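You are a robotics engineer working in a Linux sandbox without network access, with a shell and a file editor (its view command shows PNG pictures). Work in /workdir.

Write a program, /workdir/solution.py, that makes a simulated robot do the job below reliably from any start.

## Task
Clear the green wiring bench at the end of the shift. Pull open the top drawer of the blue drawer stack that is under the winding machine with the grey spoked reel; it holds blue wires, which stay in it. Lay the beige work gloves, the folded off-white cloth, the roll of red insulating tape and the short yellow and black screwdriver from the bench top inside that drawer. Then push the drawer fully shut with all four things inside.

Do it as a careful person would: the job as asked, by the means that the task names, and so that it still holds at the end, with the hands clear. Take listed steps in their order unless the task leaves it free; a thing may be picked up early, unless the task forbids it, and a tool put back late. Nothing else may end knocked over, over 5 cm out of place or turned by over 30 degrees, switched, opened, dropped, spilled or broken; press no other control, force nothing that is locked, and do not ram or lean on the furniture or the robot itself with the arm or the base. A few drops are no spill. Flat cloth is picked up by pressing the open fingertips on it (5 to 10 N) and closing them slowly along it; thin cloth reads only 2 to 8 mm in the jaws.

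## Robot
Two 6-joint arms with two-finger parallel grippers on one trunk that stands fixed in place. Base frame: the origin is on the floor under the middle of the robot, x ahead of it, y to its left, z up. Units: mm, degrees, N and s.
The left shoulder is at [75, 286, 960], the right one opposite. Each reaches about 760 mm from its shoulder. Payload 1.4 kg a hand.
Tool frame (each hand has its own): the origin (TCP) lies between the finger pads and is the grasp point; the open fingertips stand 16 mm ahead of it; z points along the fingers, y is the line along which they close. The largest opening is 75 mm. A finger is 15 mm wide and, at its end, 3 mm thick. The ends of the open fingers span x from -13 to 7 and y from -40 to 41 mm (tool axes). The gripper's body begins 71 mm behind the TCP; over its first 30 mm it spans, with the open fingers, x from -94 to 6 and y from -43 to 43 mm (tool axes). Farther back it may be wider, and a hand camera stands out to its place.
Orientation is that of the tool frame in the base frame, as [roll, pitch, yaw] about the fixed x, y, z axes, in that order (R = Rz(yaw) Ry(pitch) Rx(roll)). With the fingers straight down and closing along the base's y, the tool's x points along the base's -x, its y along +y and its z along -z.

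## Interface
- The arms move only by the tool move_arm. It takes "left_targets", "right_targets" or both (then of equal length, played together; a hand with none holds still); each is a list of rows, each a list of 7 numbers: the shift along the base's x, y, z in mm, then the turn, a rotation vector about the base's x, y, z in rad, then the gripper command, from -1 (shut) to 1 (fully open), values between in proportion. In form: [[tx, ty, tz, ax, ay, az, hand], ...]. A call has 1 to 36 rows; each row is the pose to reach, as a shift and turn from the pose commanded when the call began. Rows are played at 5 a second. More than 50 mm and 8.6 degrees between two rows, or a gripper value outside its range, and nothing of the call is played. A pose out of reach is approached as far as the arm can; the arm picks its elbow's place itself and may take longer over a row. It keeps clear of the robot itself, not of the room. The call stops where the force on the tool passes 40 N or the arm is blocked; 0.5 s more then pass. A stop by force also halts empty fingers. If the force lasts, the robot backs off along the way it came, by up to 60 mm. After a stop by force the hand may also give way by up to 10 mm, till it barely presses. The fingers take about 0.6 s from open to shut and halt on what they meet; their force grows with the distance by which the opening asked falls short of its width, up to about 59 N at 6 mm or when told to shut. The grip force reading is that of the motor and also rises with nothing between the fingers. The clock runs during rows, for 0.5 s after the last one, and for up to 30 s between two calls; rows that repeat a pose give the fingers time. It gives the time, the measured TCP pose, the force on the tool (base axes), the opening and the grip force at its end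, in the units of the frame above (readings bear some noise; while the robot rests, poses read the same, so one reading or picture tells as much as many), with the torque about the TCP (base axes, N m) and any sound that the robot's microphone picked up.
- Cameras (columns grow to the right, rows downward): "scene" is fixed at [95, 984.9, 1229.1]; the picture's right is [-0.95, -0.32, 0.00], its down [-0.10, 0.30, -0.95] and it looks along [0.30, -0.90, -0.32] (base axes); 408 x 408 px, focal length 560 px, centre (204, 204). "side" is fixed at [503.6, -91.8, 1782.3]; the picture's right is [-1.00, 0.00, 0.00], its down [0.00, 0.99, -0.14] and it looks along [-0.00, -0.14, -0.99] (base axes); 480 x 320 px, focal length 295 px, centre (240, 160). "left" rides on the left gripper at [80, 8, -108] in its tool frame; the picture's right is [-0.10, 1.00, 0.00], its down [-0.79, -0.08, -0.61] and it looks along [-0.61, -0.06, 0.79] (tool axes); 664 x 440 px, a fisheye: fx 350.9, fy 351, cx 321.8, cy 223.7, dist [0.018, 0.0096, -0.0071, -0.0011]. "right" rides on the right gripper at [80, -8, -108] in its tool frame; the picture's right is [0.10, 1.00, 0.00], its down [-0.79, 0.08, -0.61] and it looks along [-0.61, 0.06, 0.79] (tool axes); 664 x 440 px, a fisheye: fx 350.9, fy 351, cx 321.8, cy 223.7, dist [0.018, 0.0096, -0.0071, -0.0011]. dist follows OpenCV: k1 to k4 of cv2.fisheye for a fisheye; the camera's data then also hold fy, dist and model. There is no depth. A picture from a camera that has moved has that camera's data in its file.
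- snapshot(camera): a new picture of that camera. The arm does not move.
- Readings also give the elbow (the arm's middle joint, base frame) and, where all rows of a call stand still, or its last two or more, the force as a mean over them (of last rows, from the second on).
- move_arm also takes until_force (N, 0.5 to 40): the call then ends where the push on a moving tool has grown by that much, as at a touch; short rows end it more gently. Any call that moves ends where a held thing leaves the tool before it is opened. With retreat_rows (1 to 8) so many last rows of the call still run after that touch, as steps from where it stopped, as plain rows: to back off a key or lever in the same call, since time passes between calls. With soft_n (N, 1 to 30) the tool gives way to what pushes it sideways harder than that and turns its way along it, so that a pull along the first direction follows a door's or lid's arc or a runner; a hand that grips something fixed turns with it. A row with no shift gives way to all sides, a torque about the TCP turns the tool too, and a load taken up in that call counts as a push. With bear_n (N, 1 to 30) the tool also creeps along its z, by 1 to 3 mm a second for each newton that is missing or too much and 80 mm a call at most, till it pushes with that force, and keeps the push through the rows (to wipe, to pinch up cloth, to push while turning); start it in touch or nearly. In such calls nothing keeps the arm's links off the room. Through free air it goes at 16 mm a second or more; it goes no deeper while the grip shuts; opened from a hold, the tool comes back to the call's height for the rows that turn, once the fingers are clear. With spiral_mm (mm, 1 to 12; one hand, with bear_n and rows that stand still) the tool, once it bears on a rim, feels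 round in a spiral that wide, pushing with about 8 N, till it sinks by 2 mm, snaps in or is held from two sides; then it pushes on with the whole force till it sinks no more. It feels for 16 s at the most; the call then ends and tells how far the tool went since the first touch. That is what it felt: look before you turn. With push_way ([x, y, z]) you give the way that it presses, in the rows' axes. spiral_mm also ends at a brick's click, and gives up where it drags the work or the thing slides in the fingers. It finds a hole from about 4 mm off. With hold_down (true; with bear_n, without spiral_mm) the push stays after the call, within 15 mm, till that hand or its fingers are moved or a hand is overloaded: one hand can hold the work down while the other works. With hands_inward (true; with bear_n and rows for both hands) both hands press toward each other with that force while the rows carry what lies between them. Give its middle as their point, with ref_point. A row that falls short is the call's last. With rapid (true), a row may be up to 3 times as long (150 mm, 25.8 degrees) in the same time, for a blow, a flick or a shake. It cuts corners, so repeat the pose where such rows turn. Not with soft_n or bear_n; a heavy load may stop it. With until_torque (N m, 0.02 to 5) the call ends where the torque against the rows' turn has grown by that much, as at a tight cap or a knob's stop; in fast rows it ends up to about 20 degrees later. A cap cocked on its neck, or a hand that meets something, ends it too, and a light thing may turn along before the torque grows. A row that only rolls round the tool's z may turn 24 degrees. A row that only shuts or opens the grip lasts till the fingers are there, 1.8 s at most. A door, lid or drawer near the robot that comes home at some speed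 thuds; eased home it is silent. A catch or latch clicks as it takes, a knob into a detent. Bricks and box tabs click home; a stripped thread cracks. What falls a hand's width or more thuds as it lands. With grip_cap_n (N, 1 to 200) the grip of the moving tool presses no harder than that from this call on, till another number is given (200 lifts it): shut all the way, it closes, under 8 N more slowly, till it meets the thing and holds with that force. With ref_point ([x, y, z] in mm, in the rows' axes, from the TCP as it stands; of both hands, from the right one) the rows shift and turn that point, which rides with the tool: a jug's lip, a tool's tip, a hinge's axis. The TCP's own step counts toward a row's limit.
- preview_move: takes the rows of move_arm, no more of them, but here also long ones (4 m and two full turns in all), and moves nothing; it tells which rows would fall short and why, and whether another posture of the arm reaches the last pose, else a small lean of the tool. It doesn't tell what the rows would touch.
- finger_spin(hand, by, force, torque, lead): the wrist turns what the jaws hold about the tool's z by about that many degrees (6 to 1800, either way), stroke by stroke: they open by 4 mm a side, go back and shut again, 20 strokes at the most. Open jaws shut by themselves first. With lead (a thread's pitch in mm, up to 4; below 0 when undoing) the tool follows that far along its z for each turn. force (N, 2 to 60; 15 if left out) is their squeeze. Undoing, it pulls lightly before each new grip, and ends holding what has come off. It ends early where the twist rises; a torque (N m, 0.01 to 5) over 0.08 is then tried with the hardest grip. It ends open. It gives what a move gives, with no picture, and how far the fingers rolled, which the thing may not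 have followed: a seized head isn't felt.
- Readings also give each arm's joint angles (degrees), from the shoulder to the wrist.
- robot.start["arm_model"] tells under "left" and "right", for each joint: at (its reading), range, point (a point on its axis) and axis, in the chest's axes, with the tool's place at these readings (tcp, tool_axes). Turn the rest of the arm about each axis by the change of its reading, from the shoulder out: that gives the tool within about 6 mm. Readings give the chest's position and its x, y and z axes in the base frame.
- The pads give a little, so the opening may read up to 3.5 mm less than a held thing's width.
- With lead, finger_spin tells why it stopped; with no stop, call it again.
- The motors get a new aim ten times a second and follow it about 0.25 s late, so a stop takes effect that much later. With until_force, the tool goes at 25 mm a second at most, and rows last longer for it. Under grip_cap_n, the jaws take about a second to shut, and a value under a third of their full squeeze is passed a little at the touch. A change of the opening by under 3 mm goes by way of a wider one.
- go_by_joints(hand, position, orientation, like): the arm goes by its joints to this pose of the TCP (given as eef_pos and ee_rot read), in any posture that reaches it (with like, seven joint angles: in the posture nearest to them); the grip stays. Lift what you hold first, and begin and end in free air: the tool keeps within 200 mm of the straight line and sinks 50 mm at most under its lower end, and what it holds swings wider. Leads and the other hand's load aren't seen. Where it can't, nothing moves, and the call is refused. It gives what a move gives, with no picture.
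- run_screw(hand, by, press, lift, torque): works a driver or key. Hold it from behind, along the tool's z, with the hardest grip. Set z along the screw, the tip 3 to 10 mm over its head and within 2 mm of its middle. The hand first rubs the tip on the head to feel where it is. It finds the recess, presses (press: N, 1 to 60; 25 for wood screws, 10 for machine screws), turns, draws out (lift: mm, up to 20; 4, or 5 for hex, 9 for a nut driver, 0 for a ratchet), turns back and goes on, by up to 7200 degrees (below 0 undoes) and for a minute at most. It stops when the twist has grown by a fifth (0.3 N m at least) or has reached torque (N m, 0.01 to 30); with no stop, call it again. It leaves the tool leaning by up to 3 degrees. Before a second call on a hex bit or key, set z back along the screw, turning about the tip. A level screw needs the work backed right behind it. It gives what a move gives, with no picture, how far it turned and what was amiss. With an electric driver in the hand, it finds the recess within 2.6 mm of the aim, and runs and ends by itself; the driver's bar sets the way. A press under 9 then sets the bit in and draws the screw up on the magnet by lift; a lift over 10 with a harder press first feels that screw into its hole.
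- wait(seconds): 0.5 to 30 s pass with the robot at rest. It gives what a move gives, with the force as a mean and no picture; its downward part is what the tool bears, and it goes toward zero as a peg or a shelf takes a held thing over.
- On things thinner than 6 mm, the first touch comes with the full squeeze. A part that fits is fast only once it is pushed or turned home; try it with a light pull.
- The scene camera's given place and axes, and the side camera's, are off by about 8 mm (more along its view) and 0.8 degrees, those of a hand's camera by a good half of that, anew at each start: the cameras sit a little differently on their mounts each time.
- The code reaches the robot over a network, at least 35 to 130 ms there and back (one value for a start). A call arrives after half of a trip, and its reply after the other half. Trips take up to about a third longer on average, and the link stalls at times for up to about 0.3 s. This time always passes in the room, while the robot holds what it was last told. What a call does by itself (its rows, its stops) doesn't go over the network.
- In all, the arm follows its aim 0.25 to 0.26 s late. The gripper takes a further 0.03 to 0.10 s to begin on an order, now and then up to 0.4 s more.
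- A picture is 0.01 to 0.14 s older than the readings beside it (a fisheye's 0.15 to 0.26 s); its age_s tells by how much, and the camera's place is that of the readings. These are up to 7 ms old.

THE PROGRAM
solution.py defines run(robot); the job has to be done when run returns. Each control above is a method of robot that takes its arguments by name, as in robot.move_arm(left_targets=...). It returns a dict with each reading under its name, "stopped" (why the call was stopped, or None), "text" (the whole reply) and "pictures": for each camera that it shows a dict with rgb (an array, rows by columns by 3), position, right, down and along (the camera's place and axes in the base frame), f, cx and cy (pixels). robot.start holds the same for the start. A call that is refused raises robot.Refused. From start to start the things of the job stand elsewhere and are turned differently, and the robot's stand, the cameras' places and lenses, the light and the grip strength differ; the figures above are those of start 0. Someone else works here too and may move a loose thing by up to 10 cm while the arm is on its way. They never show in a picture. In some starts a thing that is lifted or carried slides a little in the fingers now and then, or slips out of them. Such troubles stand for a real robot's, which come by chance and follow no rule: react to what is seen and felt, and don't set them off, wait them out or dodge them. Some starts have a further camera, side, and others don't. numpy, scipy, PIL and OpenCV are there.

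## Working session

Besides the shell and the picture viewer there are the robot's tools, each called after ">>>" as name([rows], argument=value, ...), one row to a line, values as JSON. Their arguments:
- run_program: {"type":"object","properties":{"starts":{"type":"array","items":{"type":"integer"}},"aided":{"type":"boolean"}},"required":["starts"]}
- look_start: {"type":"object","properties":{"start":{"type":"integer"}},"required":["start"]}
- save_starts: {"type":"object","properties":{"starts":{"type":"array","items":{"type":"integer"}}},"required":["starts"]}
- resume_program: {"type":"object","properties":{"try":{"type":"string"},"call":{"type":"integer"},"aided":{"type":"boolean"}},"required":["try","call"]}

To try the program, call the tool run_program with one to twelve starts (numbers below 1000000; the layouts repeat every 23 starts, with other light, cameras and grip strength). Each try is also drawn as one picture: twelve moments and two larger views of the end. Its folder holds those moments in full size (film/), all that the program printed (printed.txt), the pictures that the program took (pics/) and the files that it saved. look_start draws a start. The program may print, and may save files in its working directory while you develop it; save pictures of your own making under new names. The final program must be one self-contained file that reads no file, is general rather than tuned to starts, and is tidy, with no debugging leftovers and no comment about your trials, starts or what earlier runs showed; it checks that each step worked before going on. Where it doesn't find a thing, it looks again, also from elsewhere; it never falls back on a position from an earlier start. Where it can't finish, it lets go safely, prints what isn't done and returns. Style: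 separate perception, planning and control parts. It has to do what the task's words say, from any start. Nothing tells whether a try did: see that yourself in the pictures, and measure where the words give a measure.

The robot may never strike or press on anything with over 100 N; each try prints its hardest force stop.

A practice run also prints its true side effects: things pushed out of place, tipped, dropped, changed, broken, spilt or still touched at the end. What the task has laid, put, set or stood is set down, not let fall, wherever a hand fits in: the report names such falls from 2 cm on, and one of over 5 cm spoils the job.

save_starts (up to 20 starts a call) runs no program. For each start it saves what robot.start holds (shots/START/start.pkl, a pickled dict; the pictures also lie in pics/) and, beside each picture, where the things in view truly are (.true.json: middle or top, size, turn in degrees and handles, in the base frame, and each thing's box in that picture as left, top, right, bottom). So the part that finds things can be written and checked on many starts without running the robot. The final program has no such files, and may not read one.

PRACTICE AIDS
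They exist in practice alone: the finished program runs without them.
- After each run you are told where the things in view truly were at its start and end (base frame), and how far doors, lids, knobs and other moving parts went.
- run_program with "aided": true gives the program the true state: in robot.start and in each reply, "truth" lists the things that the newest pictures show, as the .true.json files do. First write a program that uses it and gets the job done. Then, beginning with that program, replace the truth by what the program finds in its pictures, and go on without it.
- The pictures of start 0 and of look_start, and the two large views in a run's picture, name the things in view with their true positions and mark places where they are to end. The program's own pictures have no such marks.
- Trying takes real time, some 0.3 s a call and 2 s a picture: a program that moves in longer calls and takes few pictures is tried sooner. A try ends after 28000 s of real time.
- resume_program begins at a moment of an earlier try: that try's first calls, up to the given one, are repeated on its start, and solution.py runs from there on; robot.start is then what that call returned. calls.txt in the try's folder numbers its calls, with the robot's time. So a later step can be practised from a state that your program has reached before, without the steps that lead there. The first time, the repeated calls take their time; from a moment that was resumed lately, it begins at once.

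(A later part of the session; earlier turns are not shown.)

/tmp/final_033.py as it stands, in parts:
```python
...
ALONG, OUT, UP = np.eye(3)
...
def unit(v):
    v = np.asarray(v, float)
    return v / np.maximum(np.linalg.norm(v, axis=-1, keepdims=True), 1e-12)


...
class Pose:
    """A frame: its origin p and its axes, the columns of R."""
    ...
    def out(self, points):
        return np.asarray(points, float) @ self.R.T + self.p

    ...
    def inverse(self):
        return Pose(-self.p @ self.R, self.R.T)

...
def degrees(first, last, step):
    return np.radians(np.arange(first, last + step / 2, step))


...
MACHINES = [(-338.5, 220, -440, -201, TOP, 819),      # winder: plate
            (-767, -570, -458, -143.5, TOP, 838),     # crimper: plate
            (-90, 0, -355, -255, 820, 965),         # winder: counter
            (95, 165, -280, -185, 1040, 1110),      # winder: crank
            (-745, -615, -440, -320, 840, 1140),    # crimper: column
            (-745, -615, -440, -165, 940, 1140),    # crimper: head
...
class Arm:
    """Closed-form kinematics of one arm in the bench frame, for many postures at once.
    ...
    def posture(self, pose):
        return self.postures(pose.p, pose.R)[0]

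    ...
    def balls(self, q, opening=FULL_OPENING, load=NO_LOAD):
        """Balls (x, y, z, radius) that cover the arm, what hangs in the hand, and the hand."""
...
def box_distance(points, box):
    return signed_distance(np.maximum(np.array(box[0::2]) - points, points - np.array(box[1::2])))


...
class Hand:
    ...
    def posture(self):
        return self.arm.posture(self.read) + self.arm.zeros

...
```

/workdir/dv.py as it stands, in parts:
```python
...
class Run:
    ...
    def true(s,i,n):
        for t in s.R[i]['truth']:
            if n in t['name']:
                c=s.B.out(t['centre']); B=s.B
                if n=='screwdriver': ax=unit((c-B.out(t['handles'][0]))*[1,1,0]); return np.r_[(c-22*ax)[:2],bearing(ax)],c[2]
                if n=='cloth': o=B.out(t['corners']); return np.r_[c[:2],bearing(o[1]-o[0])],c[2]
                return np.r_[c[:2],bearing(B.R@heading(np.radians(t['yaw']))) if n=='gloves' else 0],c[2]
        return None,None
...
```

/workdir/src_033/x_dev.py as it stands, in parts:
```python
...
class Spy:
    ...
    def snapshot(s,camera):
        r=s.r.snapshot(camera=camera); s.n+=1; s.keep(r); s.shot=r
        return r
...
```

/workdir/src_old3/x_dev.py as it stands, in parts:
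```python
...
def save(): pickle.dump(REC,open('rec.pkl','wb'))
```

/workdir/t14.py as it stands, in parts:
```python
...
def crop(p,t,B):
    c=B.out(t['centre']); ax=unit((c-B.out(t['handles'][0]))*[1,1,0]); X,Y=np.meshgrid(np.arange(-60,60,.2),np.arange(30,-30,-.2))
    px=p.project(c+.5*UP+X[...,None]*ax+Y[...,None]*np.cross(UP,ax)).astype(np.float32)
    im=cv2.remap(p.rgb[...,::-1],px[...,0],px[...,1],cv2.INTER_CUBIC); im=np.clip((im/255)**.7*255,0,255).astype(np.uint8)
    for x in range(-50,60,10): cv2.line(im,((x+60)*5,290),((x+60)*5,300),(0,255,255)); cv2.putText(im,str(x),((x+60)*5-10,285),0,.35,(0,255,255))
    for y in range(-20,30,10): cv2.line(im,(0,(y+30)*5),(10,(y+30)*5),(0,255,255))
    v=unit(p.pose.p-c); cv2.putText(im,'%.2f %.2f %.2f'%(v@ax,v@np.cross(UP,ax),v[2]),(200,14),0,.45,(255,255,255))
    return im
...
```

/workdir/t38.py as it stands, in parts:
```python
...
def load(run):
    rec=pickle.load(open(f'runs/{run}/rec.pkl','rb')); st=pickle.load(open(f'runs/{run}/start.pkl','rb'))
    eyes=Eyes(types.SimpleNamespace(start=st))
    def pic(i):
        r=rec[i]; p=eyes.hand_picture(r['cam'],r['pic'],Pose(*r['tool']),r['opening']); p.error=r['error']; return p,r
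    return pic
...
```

View /workdir/runs/033_start243/film.png

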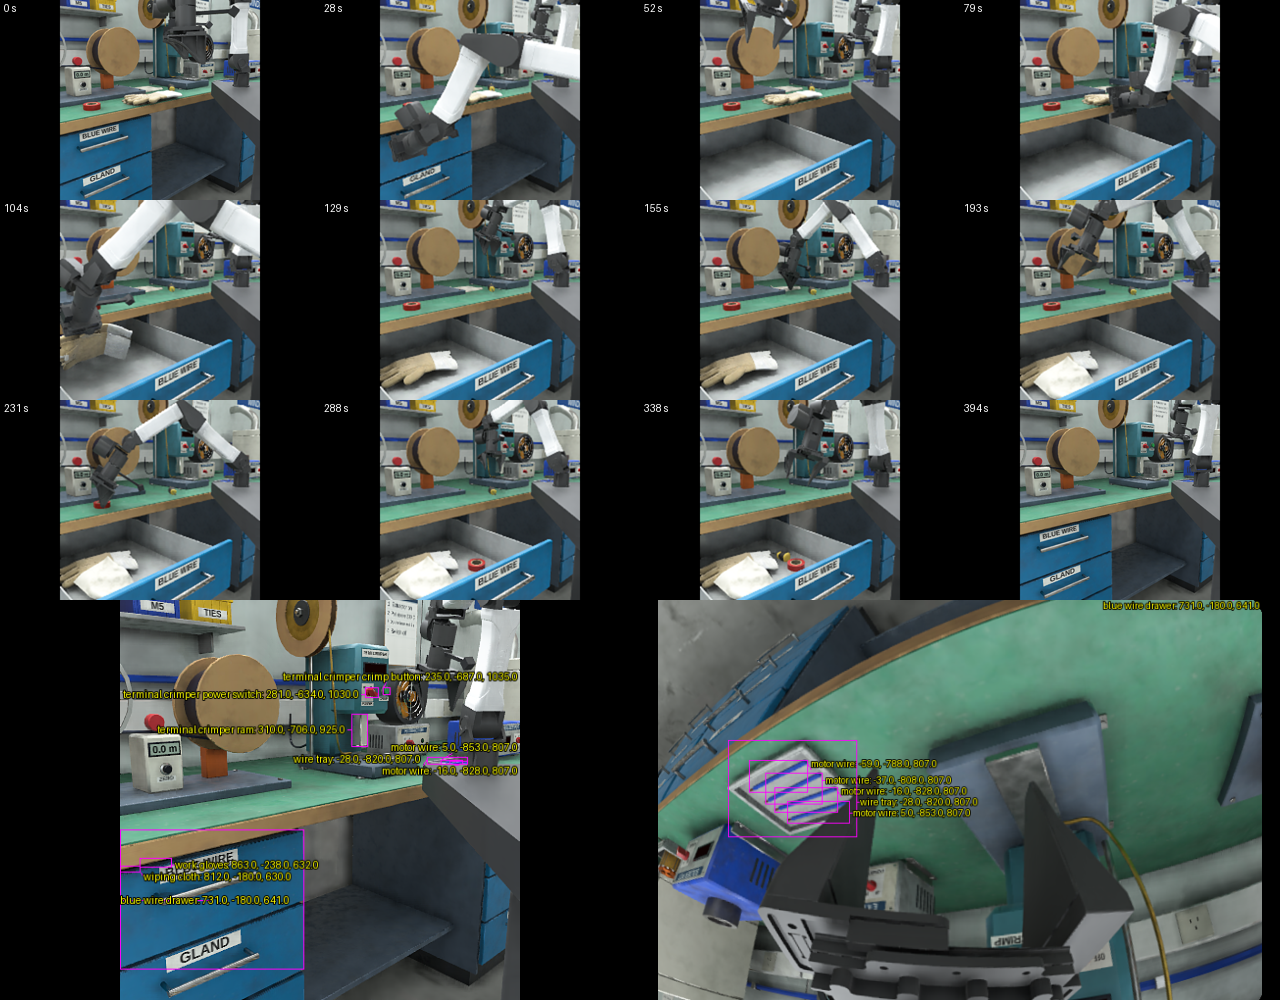

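```bash
cd /workdir; cat > solution.py <<'E'
import numpy as np
from PIL import Image
def run(robot):
    r=robot.start
    print({k:v for k,v in r.items() if k.startswith('right') or k in('clock','stopped')})
    ims=[]
    for c in ('scene','side','right'):
        try: ims.append(Image.fromarray(robot.snapshot(camera=c)['pictures'][c]['rgb']))
        except Exception as e: print(e)
    im=Image.new('RGB',(sum(i.width for i in ims),440)); x=0
    for i in ims: im.paste(i,(x,0)); x+=i.width
    im.save('now.png')
E
```

```text
(no output)
```

>>> resume_program(try="033_start243", call=61, aided=false)

```text
start 243: the program ran to its end; ended at 129 s after 3 calls; force stops 1, the hardest at 40 N; side effects: none; picture: runs/034_start243/film.png
truly, at the start (base frame, mm): blue wire drawer middle [732.0, -181.0, 641.0], slid to 0.0 (shut 0.0, open 400.0); work gloves middle [450.0, -263.0, 813.0], turned 45.0 degrees; wiping cloth middle [495.0, -538.0, 803.0], its own corners [[494.0, -631.0, 801.0], [499.0, -627.0, 803.0], [496.0, -625.0, 804.0], [491.0, -625.0, 806.0]], 27% lying open; insulating tape middle [648.0, -111.0, 809.0], turned 105.0 degrees; stubby screwdriver middle [353.0, -480.0, 816.0], turned 98.0 degrees; terminal crimper power switch middle [281.0, -634.0, 1030.0], turned to 0.0 degrees (shut 0.0, open 90.0); lead coiler zero button middle [723.0, -242.0, 870.0], slid to -0.0 (shut 0.0, open 4.0); terminal crimper crimp button middle [235.0, -687.0, 1035.0], slid to -0.0 (shut 0.0, open 4.0)
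truly, at the end (base frame, mm): blue wire drawer middle [467.0, 85.0, 641.0], slid to 375.2 (shut 0.0, open 400.0); work gloves middle [599.0, 26.0, 633.0], turned 36.0 degrees; blue wire drawer top [498.0, 53.0, 605.0], turned -135.0 degrees; wiping cloth middle [495.0, -538.0, 803.0], its own corners [[494.0, -631.0, 801.0], [499.0, -627.0, 803.0], [496.0, -625.0, 804.0], [491.0, -625.0, 806.0]], 27% lying open; insulating tape middle [648.0, -111.0, 809.0], turned 105.0 degrees; stubby screwdriver middle [353.0, -480.0, 816.0], turned 98.0 degrees; terminal crimper power switch middle [281.0, -634.0, 1030.0], turned to 0.0 degrees (shut 0.0, open 90.0); terminal crimper ram middle [310.0, -706.0, 925.0], slid to -0.0 (shut 0.0, open 22.0); terminal crimper crimp button middle [235.0, -687.0, 1035.0], slid to -0.0 (shut 0.0, open 4.0)
truly, parts that move: blue wire drawer slides from 0 (shut) to 400 (open) mm: 0 at the start, 0 to 375.2 on the way, 375.2 at the end; terminal crimper power switch turns from 0 (shut) to 90 (open) degrees: 0 at the start, 0 to 0 on the way, 0 at the end; lead coiler zero button slides from 0 (shut) to 4 (open) mm: -0 at the start, -0 to -0 on the way, -0 at the end; terminal crimper crimp button slides from 0 (shut) to 4 (open) mm: -0 at the start, -0 to -0 on the way, -0 at the end; terminal crimper ram slides from 0 (shut) to 22 (open) mm: -0 at the start, -0 to -0 on the way, -0 at the end; gland drawer slides from 0 (shut) to 400 (open) mm: 0 at the start, 0 to 0 on the way, 0 at the end; bearing heater power switch turns from 0 (shut) to 90 (open) degrees: 0 at the start, 0 to 0 on the way, 0 at the end; lead coiler crank turns from 0 (shut) to 360 (open) degrees: 0 at the start, 0 to 0 on the way, 0 at the end
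{'stopped': 'stopped in row 16 (right hand): the force on the tool passed its limit at 40 N (the readings are from after the stop); the commanded pose is now the measured one', 'clock': 128.8, 'right_eef_pos': [370.9, -535.4, 992.9], 'right_ee_rot': [175.4, 22.9, 140.9], 'right_ft_force': [2.0, -1.8, 1.2], 'right_moment': [0.0, 0.03, -0.03], 'right_opening': 75.0, 'right_grasp_force': 0.0, 'right_joint angles': [-39.1, 14.2, 0.0, 86.1, 56.7, 85.4, 0.0], 'right_elbow': [126.1, -354.1, 1215.9], "right joints allow a turn about the tool's z of": [120.0, -120.0]}
```

>>> resume_program(try="033_start243", call=65, aided=false)

```text
start 243: the program ran to its end; ended at 133 s after 3 calls; force stops 2, the hardest at 45 N; side effects: none; picture: runs/035_start243/film.png
truly, at the start (base frame, mm): blue wire drawer middle [732.0, -181.0, 641.0], slid to 0.0 (shut 0.0, open 400.0); work gloves middle [450.0, -263.0, 813.0], turned 45.0 degrees; wiping cloth middle [495.0, -538.0, 803.0], its own corners [[494.0, -631.0, 801.0], [499.0, -627.0, 803.0], [496.0, -625.0, 804.0], [491.0, -625.0, 806.0]], 27% lying open; insulating tape middle [648.0, -111.0, 809.0], turned 105.0 degrees; stubby screwdriver middle [353.0, -480.0, 816.0], turned 98.0 degrees; terminal crimper power switch middle [281.0, -634.0, 1030.0], turned to 0.0 degrees (shut 0.0, open 90.0); lead coiler zero button middle [723.0, -242.0, 870.0], slid to -0.0 (shut 0.0, open 4.0); terminal crimper crimp button middle [235.0, -687.0, 1035.0], slid to -0.0 (shut 0.0, open 4.0)
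truly, at the end (base frame, mm): blue wire drawer middle [467.0, 85.0, 641.0], slid to 375.2 (shut 0.0, open 400.0); work gloves middle [599.0, 26.0, 633.0], turned 36.0 degrees; blue wire drawer top [498.0, 53.0, 605.0], turned -135.0 degrees; wiping cloth middle [495.0, -538.0, 803.0], its own corners [[494.0, -631.0, 801.0], [499.0, -627.0, 803.0], [496.0, -625.0, 804.0], [491.0, -625.0, 806.0]], 27% lying open; insulating tape middle [648.0, -111.0, 809.0], turned 105.0 degrees; stubby screwdriver middle [353.0, -480.0, 816.0], turned 98.0 degrees; terminal crimper power switch middle [281.0, -634.0, 1030.0], turned to 0.0 degrees (shut 0.0, open 90.0); terminal crimper ram middle [310.0, -706.0, 925.0], slid to -0.0 (shut 0.0, open 22.0); terminal crimper crimp button middle [235.0, -687.0, 1035.0], slid to -0.0 (shut 0.0, open 4.0)
truly, parts that move: blue wire drawer slides from 0 (shut) to 400 (open) mm: 0 at the start, 0 to 375.2 on the way, 375.2 at the end; terminal crimper power switch turns from 0 (shut) to 90 (open) degrees: 0 at the start, 0 to 0 on the way, 0 at the end; lead coiler zero button slides from 0 (shut) to 4 (open) mm: -0 at the start, -0 to -0 on the way, -0 at the end; terminal crimper crimp button slides from 0 (shut) to 4 (open) mm: -0 at the start, -0 to -0 on the way, -0 at the end; terminal crimper ram slides from 0 (shut) to 22 (open) mm: -0 at the start, -0 to -0 on the way, -0 at the end
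{'stopped': 'stopped in row 4 (right hand): the force on the tool passed its limit at 45 N (the readings are from after the stop); the commanded pose is now the measured one', 'clock': 133.2, 'right_eef_pos': [375.0, -533.5, 999.1], 'right_ee_rot': [179.5, 20.1, 132.0], 'right_ft_force': [0.9, 0.4, 1.0], 'right_moment': [0.05, 0.11, -0.06], 'right_opening': 75.0, 'right_grasp_force': 0.0, 'right_joint angles': [-36.3, 17.7, 0.0, 79.6, 62.9, 93.5, 11.0], 'right_elbow': [141.1, -359.1, 1211.9], "right joints allow a turn about the tool's z of": [110.0, -130.0]}
```

```bash
cd /workdir; cp /tmp/final_033.py solution.py; ls -d runs/03[45]*; python - <<'E'
from PIL import Image
import glob
fs=sorted(glob.glob('runs/03[45]_start243/now.png'))
im=Image.new('RGB',(1552,880))
for i,f in enumerate(fs): im.paste(Image.open(f),(0,440*i))
im.save('v/a.png')
E
```

```text
runs/034_start243
runs/035_start243
```

View /workdir/v/a.png

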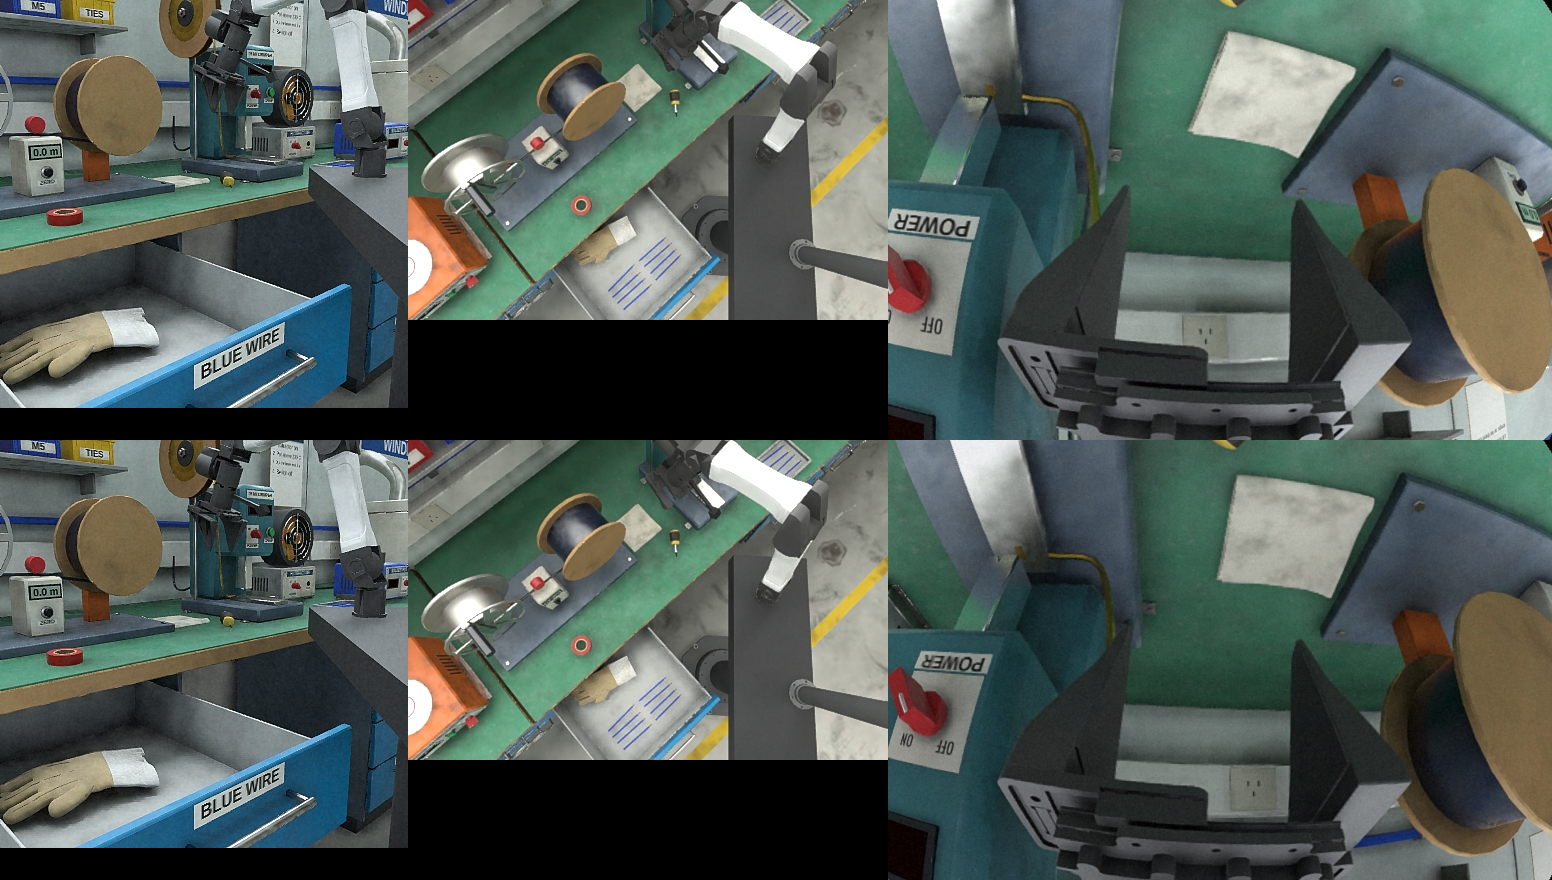

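```bash
cd /workdir; ls shots/13 shots/13/pics | head -30; cat > t50.py <<'E'
import pickle,json,numpy as np,importlib.util,sys
sp=importlib.util.spec_from_file_location('s','/tmp/final_033.py'); s=importlib.util.module_from_spec(sp); sys.modules['s']=s; sp.loader.exec_module(s)
from s import *
np.set_printoptions(precision=0,suppress=True,linewidth=200)
st=pickle.load(open('shots/13/start.pkl','rb'))
import glob
tr=[t for f in glob.glob('shots/13/pics/*.true.json') for t in (lambda j:j if isinstance(j,list) else j.get('things',j))(json.load(open(f)))]
D=[t for t in tr if 'blue wire drawer' in t['name'] and 'centre' in t][0]
a=unit(D['axis']); h=np.array(D['handles'][0])-a*D['now']; h[2]=0
B=Pose(h,np.array([[a[1],-a[0],0],a,UP]).T).inverse()
print('base',B.p)
for n,p in dict(switch=[281,-634,1030],button=[235,-687,1035],ram=[310,-706,925]).items(): print(n,B.out(p))
arm=Arm(st,'right',B)
for p,e in (([370.9,-535.4,992.9],[175.4,22.9,140.9]),([375.0,-533.5,999.1],[179.5,20.1,132.0])):
    P=B@Pose(np.array(p),Rotation.from_euler('xyz',e,degrees=True).as_matrix())
    q=arm.posture(P); b=arm.balls(q)
    print('tool',P.p,np.degrees(q))
    for m in MACHINES[4:7]:
        g=box_distance(b[:,:3],m)-b[:,3]; i=np.argsort(g)[:4]; print(m,[(int(k),b[k].round().tolist(),round(g[k])) for k in i])
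E
python t50.py; grep -h "plan_pinch" -A2 runs/02[124]_*/log.txt | grep "#" | cut -c1-100 | sed 's/  */ /g' | head -30
```

```text
shots/13:
pics
start.pkl

shots/13/pics:
000_left.json
000_left.png
000_left.true.json
000_right.json
000_right.png
000_right.true.json
000_scene.json
000_scene.png
000_scene.true.json
000_side.json
000_side.png
000_side.true.json
base [-390.  431.    0.]
switch [-640. -216. 1030.]
button [-710. -221. 1035.]
ram [-670. -287.  925.]
tool [-507. -210.  993.] [-39.  76.  72.  71.   5.   0.]
(-745, -615, -440, -320, 840, 1140) [(23, [-557.0, -255.0, 1079.0, 11.0], 76), (10, [-540.0, -257.0, 1100.0, 14.0], 84), (25, [-561.0, -230.0, 1060.0, 14.0], 91), (29, [-555.0, -222.0, 1033.0, 12.0], 103)]
(-745, -615, -440, -165, 940, 1140) [(27, [-564.0, -201.0, 1047.0, 14.0], 37), (25, [-561.0, -230.0, 1060.0, 14.0], 40), (23, [-557.0, -255.0, 1079.0, 11.0], 47), (29, [-555.0, -222.0, 1033.0, 12.0], 48)]
(-665, -595, -540, -270, 1120, 1400) [(10, [-540.0, -257.0, 1100.0, 14.0], 46), (23, [-557.0, -255.0, 1079.0, 11.0], 47), (9, [-519.0, -224.0, 1178.0, 38.0], 51), (19, [-517.0, -205.0, 1120.0, 38.0], 64)]
tool [-502. -211.  999.] [-36.  72.  66.  77.  -4.  11.]
(-745, -615, -440, -320, 840, 1140) [(23, [-555.0, -251.0, 1087.0, 11.0], 81), (10, [-537.0, -258.0, 1106.0, 14.0], 86), (25, [-555.0, -225.0, 1069.0, 14.0], 98), (29, [-550.0, -216.0, 1042.0, 12.0], 111)]
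(-745, -615, -440, -165, 940, 1140) [(25, [-555.0, -225.0, 1069.0, 14.0], 46), (27, [-554.0, -195.0, 1058.0, 14.0], 47), (23, [-555.0, -251.0, 1087.0, 11.0], 49), (29, [-550.0, -216.0, 1042.0, 12.0], 53)]
(-665, -595, -540, -270, 1120, 1400) [(23, [-555.0, -251.0, 1087.0, 11.0], 45), (10, [-537.0, -258.0, 1106.0, 14.0], 47), (25, [-555.0, -225.0, 1069.0, 14.0], 65), (9, [-497.0, -232.0, 1184.0, 38.0], 67)]
 #53 132s l n17 d=[ 32.7 487.5 57.5] p=[173.6 710.9 997.5] F=[ 1.4 -0.6 0.1] o=75.0 g=0 
 #54 138s r n20 d=[ 116.5 -219.8 -71.1] p=[-451.1 -230.5 923.6] F=[ 0.7 5.4 -0.9] o=75.0 g=0 
 #62 133s l n17 d=[-34.7 470.2 69.6] p=[ 64.2 748.7 1002.6] F=[3.4 0.4 1.4] o=74.8 g=0 
 #63 142s r n27 d=[ 235.4 -267.6 -62.8] p=[-438.3 -241. 932.9] F=[-0.4 0.6 -0.2] o=75.0 g=0 
 #58 120s l n15 d=[-22. 426.7 68.9] p=[ 76.5 708. 999.1] F=[3.6 1.3 2.4] o=75.1 g=0 
 #59 130s r n29 d=[ 226.7 -222.3 -72.7] p=[-444. -236.8 924.1] F=[-1.3 8.9 -2.7] o=75.1 g=0 
 #71 151s l n15 d=[-20.4 434.2 64.8] p=[ 71.8 719.7 993. ] F=[3.3 0.3 1.8] o=74.6 g=0 
 #72 159s r n24 d=[ 212.8 -222.4 -19.9] p=[-459. -230.7 974.8] F=[-0.1 3.3 -1.7] o=74.9 g=0 
 #62 129s l n15 d=[-30.5 429.1 77.3] p=[ 67.2 711.1 1004.8] F=[ 2.4 -0.3 0.9] o=74.8 g=0 
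 #63 138s r n29 d=[ 221.4 -224.6 -70.4] p=[-447.5 -239.2 925.4] F=[-0.9 5.4 -0.9] o=75.0 g=0 
 #61 132s l n15 d=[-22.1 433.7 56.5] p=[ 73.2 720.7 990.8] F=[ 1.8 -0.3 0.1] o=74.6 g=0 
 #62 142s r n28 d=[ 218.7 -218.6 -73.6] p=[-443.4 -232.2 926.3] F=[-0.5 1.3 -0.3] o=75.0 g=0 
 #60 133s l n15 d=[-25.6 428.7 65.2] p=[ 69. 711. 996.7] F=[3. 1.9 2.6] o=74.5 g=0 
 #61 141s r n27 d=[ 220. -221.2 -74. ] p=[-447.3 -230.9 922.5] F=[-1.5 8.2 -2.4] o=75.1 g=0 
 #60 134s l n15 d=[-25.1 433. 67.6] p=[ 67.3 720.9 995.9] F=[ 2.8 -0.1 0.9] o=74.9 g=0 
 #61 142s r n24 d=[ 210.4 -212.3 -22.4] p=[-454.8 -228.4 972.9] F=[-0.4 1.6 -0.7] o=75.0 g=0 
 #62 133s l n15 d=[-18.3 434.6 64.8] p=[ 72.4 715.2 995.8] F=[1.2 0.8 1.8] o=74.9 g=0 
 #63 143s r n27 d=[ 217.6 -226.7 -70.3] p=[-451.2 -238.1 929.1] F=[-1.4 6.1 -1.8] o=74.9 g=0 
 #55 119s l n15 d=[-24.2 433.6 64.4] p=[ 71.5 717.6 996.6] F=[3.5 1.1 1.7] o=74.8 g=0 
 #56 128s r n27 d=[ 220.3 -222.3 -72. ] p=[-445.2 -231.9 923.6] F=[-0.6 5.6 -1.8] o=75.0 g=0 
 #119 241s r n22 d=[ 198.3 -93. -117.1] p=[-359.7 -2. 961.1] F=[-1.4 3.6 -1.3] o=75.0 g=0 
 look 20 #120 r at [-358. -2. 963.] fits [505 0] d [-0.5 -0. -0.2] [ 2.4 2.2 -1.1] sum [-2. 
 #91 185s l n20 d=[ 27. 572.1 70.2] p=[ 169. 809. 1003.1] F=[3.6 1.1 2.5] o=74.6 g=0 
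 #92 188s r n11 d=[ 90.1 -294.9 -38.1] p=[-481.6 -207.7 957.9] F=[ 0. 6.1 -0.7] o=75.0 g=0 
 #72 151s l n19 d=[-45.4 521.7 117.8] p=[ -36.6 702.1 1006.7] F=[2.7 1.1 1.2] o=74.7 g=0 
 #73 161s r n34 d=[ 307.7 -211.4 -73.9] p=[-459.9 -230.7 924.5] F=[-2.9 6.6 -1.6] o=75.0 g=0 
 #122 226s r n22 d=[ 199. -92.4 -114. ] p=[-359.2 4.8 961.7] F=[-3.1 6.5 -2.3] o=74.9 g=0 
 look 20 #123 r at [-356. 5. 964.] fits [539 0] d [-0.2 0.4 -0.6] [ 3.2 2.1 -0.3] sum [-1.5
 #63 130s l n21 d=[ 25.1 577.7 66.6] p=[165.2 813. 998.9] F=[3.2 3.2 3.4] o=74.9 g=0 
 #64 133s r n10 d=[ 87.7 -294.3 -36. ] p=[-481.3 -206. 959.2] F=[ 0. 9. -3.4] o=75.0 g=0 
```

```bash
cd /workdir; python - <<'E'
import json,numpy as np
np.set_printoptions(precision=2,suppress=True)
for n in ('080','085','089'):
    j=json.load(open(f'runs/033_start243/pics/{n}_right.json')); print(n,{k:j[k] for k in ('position','right','down','along')})
from PIL import Image
im=Image.new('RGB',(1328,1100))
for i,n in enumerate(('080','085')): im.paste(Image.open(f'runs/033_start243/pics/{n}_right.png'),(664*i,0))
a=Image.open('runs/035_start243/now.png')
im.paste(a.crop((140,0,360,220)).resize((660,660),Image.LANCZOS),(0,440))
im.paste(a.crop((590,0,810,220)).resize((660,660),Image.LANCZOS),(664,440))
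im.save('v/a.png')
E
```

```text
080 {'position': [290.2, -472.8, 1071.3], 'right': [0.6003, 0.7992, 0.0317], 'down': [0.3748, -0.3161, 0.8716], 'along': [0.7066, -0.5112, -0.4893]}
085 {'position': [344.1, -583.7, 1057.1], 'right': [-0.7291, 0.6792, -0.0844], 'down': [0.3722, 0.497, 0.784], 'along': [0.5743, 0.5402, -0.6151]}
089 {'position': [381.0, -564.6, 931.3], 'right': [-0.7482, 0.6597, -0.0707], 'down': [0.3821, 0.5155, 0.767], 'along': [0.5424, 0.5469, -0.6377]}
```

View /workdir/v/a.png

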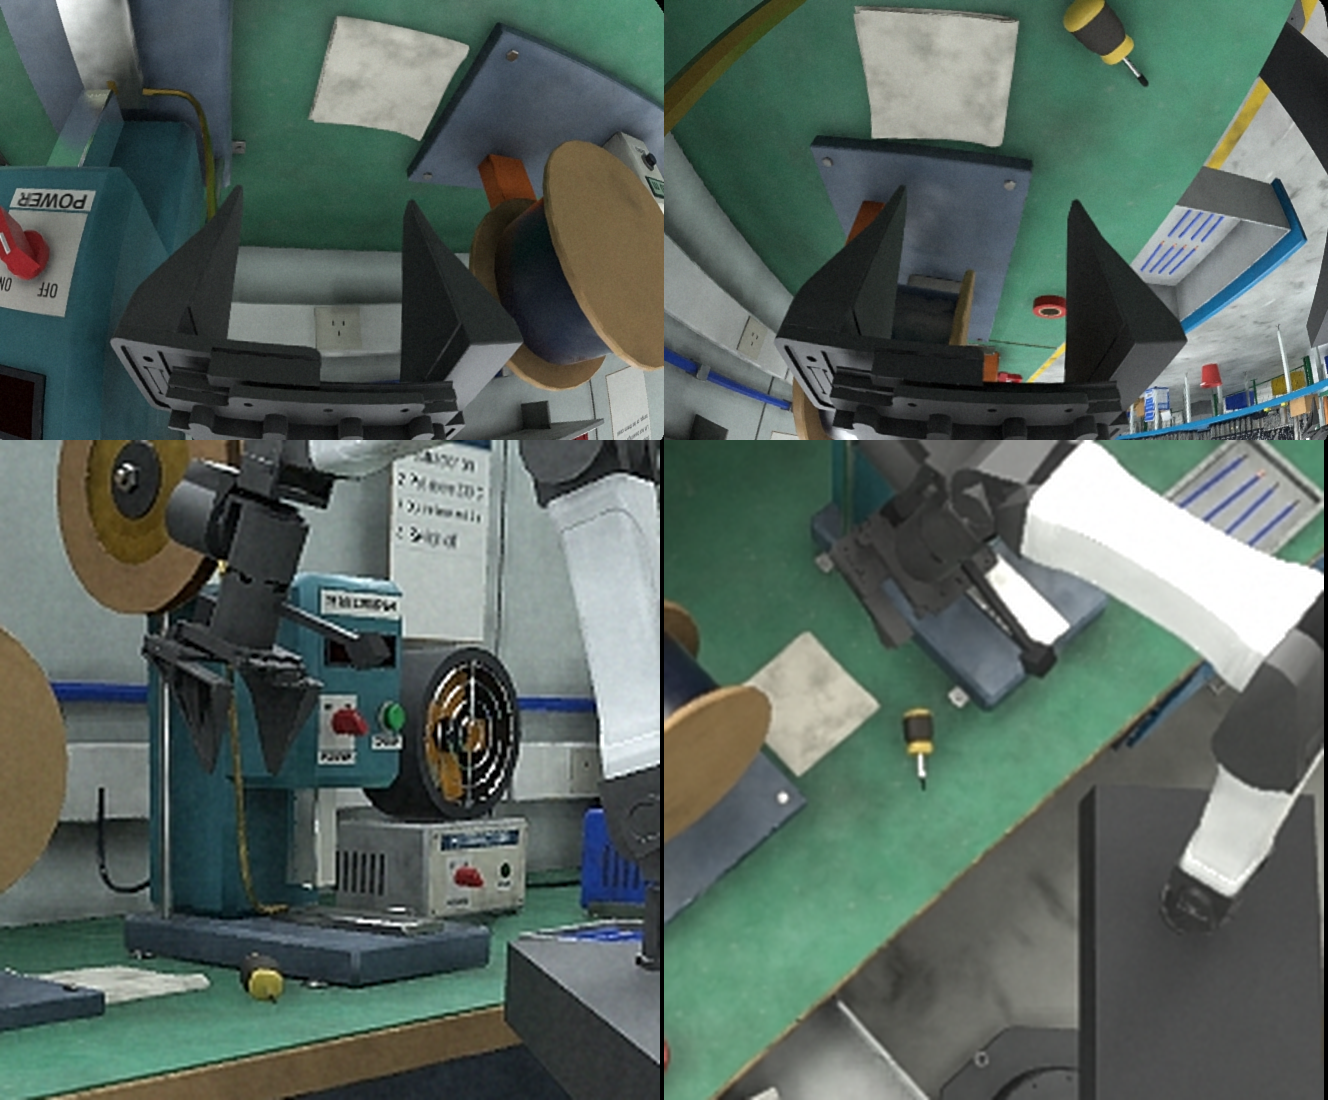

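```bash
cd /workdir && cmp solution.py final_033.py.txt && echo same; ls; cat mk.sh; wc -l src/*; cat src/a2_model.py
```

```text
same
cam.py
dv.py
e1.py
e2.py
e3.py
e4.py
e5.py
e6.py
e7.py
f.sed
fake.py
final_033.py.txt
kin.py
lg.sh
mk.sh
mont.py
ov.py
pics
pr.sh
runs
shots
sm.sh
solution.py
src
src_013
src_015
src_016
src_020
src_021
src_022
src_033
src_old1
src_old2
src_old3
start0
sub.py
t1.py
t10.py
t11.py
t12.py
t13.py
t14.py
t15.py
t16.py
t17.py
t18.py
t19.py
t2.py
t20.py
t21.py
t22.py
t23.py
t24.py
t25.py
t26.py
t27.py
t28.py
t29.py
t3.py
t30.py
t31.py
t32.py
t33.py
t34.py
t35.py
t36.py
t37.py
t38.py
t39.py
t4.py
t40.py
t41.py
t42.py
t43.py
t44.py
t45.py
t46.py
t47.py
t48.py
t49.py
t5.py
t50.py
t6.py
t7.py
t8.py
t9.py
tab.py
v
vw.py
cat src/a_head.py src/a2_model.py src/b1_picture.py src/b2_bench.py src/b3_things.py src/b4_eyes.py src/c_plan.py src/c2_moves.py src/d_control.py src/e_job.py $1 > solution.py
    67 src/a2_model.py
   151 src/a_head.py
   242 src/b1_picture.py
    83 src/b2_bench.py
   233 src/b3_things.py
    42 src/b4_eyes.py
   332 src/c2_moves.py
   209 src/c_plan.py
   166 src/d_control.py
   472 src/e_job.py
   104 src/x_dev.py
    16 src/y_reopen.py
  2117 total
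# =============================================================================
# The work place and the robot (boxes are x, x, y, y, z, z)
# =============================================================================

TOP = 800.0                 # height of the bench top
EDGE = -22.0                # y of its front edge
HANDLE = 699.0              # height of the drawer's handle
WALL = (220.0, 714.0)       # x and height of the rim of its side walls
FLOOR = 605.0               # height of the drawer's floor
INSIDE = (-216, 216, -460, -57)     # of the shut drawer
PULLS = (380, 350, 320, 300, 280)   # how far the drawer may be drawn; its runners end at 400
WIDE = 330                  # far enough to leave room behind the wires
AJAR = 0.1                  # stands for a drawer that may or may not be shut

MAT = (-1500, 252, -712, -23.5, 795.5, TOP)
BOARD = (-1500, 256, -23, EDGE, 759, 795.5)         # the wooden edge under the mat
LABELS = [(-75, 75, -35, -35, 715, 744), (-75, 75, -35, -35, 552, 581)]     # of the top drawer and the next
STACK = (-238, 241, -51, -35, 98, 592)              # fronts of the lower drawers
BAR = (88, 6.2)                                     # a handle's half length and radius
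HANDLES = (536, 163)                                # height of the second handle, and drop to the next
FLANGE = (-228.6, -247, 998, 109)                   # middle and radius of the wooden reel's face
FURNITURE = [(-1600, 1200, -750, EDGE, 759, TOP),   # bench top
             (-238, 800, -700, -35, 0, 760),        # drawer stacks
             (-95, 95, -35, 8, 0, 545)]             # handles of the lower drawers
DRAWER = [(-238, 239, -52, -35, 590, 747), (-220, 220, -460, -35, 595, FLOOR),  # front, floor
          (-226, -214, -460, -35, 595, 718), (214, 226, -460, -35, 595, 718)]   # sides
ROUND_HANDLE = (-92, 92, -35, 7, HANDLE - 9, HANDLE + 9)
MACHINES = [(-338.5, 220, -440, -201, TOP, 819),      # winder: plate
            (-767, -570, -458, -143.5, TOP, 838),     # crimper: plate
            (-90, 0, -355, -255, 820, 965),         # winder: counter
            (95, 165, -280, -185, 1040, 1110),      # winder: crank
            (-745, -615, -440, -320, 840, 1140),    # crimper: column
            (-745, -615, -440, -165, 940, 1140),    # crimper: head
            (-665, -595, -540, -270, 1120, 1400),   # crimper: reel
            (310, 620, -480, -130, TOP, 930)]       # heater on the next bench
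REELS = [(-228, 1000, 112, -385, -245), (125, 1000, 108, -385, -265)]   # x, z, radius, y, y

FINGER = np.array([(-44, 0, -38.5), (-7.6, 0, 15.3), (4.9, 0, 15.9), (7.3, 1.6, 14.2),      # its outline, from
                   (7.7, 6.2, -13.3), (7.7, 21.7, -50.5), (8.5, 22.6, -59.6)])              # the pad's plane

# How far things may be off, as square roots of covariances, in radians and mm.
MOUNT_SPREAD = np.diag(np.repeat([0.008, 4.0], 3))      # a hand's camera on its gripper
FIXED_SPREAD = np.diag(np.repeat([0.014, 8.0], 3))      # a fixed camera
HAND_SPREAD = np.diag(np.repeat([0.045, 6.0], 3))       # a tool from its reading
REMNANT_SPREAD = np.diag(np.repeat([0.013, 5.5], 3))    # the same, once the joints' zeros are known
ZEROS_SPREAD = np.diag([0.014, 0.006, 0.009, 0.05, 0.028, 0.04]) + np.outer([0, -0.027, -0.038, 0, 0, 0], np.eye(6)[3])
EDGE_NOISE = 2.5                # pixels

TRUNK = [(-90, 171, -438, 438, 780, 858), (-70, 70, -70, 70, 0, 785),   # in the base frame
         (-85, -20, -32, 32, 850, 2000)]
BENCH_AREAS = [(-130, 170, -195, -25), (-620, -360, -195, -25), (-400, -120, -195, -25),     # its free parts
               (-565, -345, -420, -195), (60, 250, -195, -25), (-760, -560, -140, -25)]
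THINGS = ("gloves", "cloth", "tape", "screwdriver")
GRIPS = {"handle": (5, 20), "wall": (1, 12), "gloves": (12, 42),       # openings that tell a good grip
         "cloth": (1.2, 25), "tape": (52, 68), "screwdriver": (24, 42)}
SQUEEZES = {"tape": 200, "screwdriver": 25}     # N; a round handle would shoot out of a hard grip
HANG = 115.0                # how far the cloth hangs below the TCP
GLOVES_SPAN = 140.0         # how far the gloves stand out ahead of it
SIDES = ("left", "right")
CAMERA = np.array([80.0, 0.0, -108.0])  # about where a hand's camera is, in the tool frame
FULL_OPENING = 75.0
TIP = np.array([-3.0, 0.0, 16.0])       # the middle of the fingers' ends, in the tool frame
REST = {"left": np.radians([75, 105, 100, 80, 0, 0]), "right": np.radians([-75, 105, 100, 80, 0, 0])}
NO_LOAD = np.zeros((0, 4))
JOINT_WEIGHTS = np.array([500.0, 450.0, 400.0, 260.0, 200.0, 140.0])    # mm of travel for a radian
```

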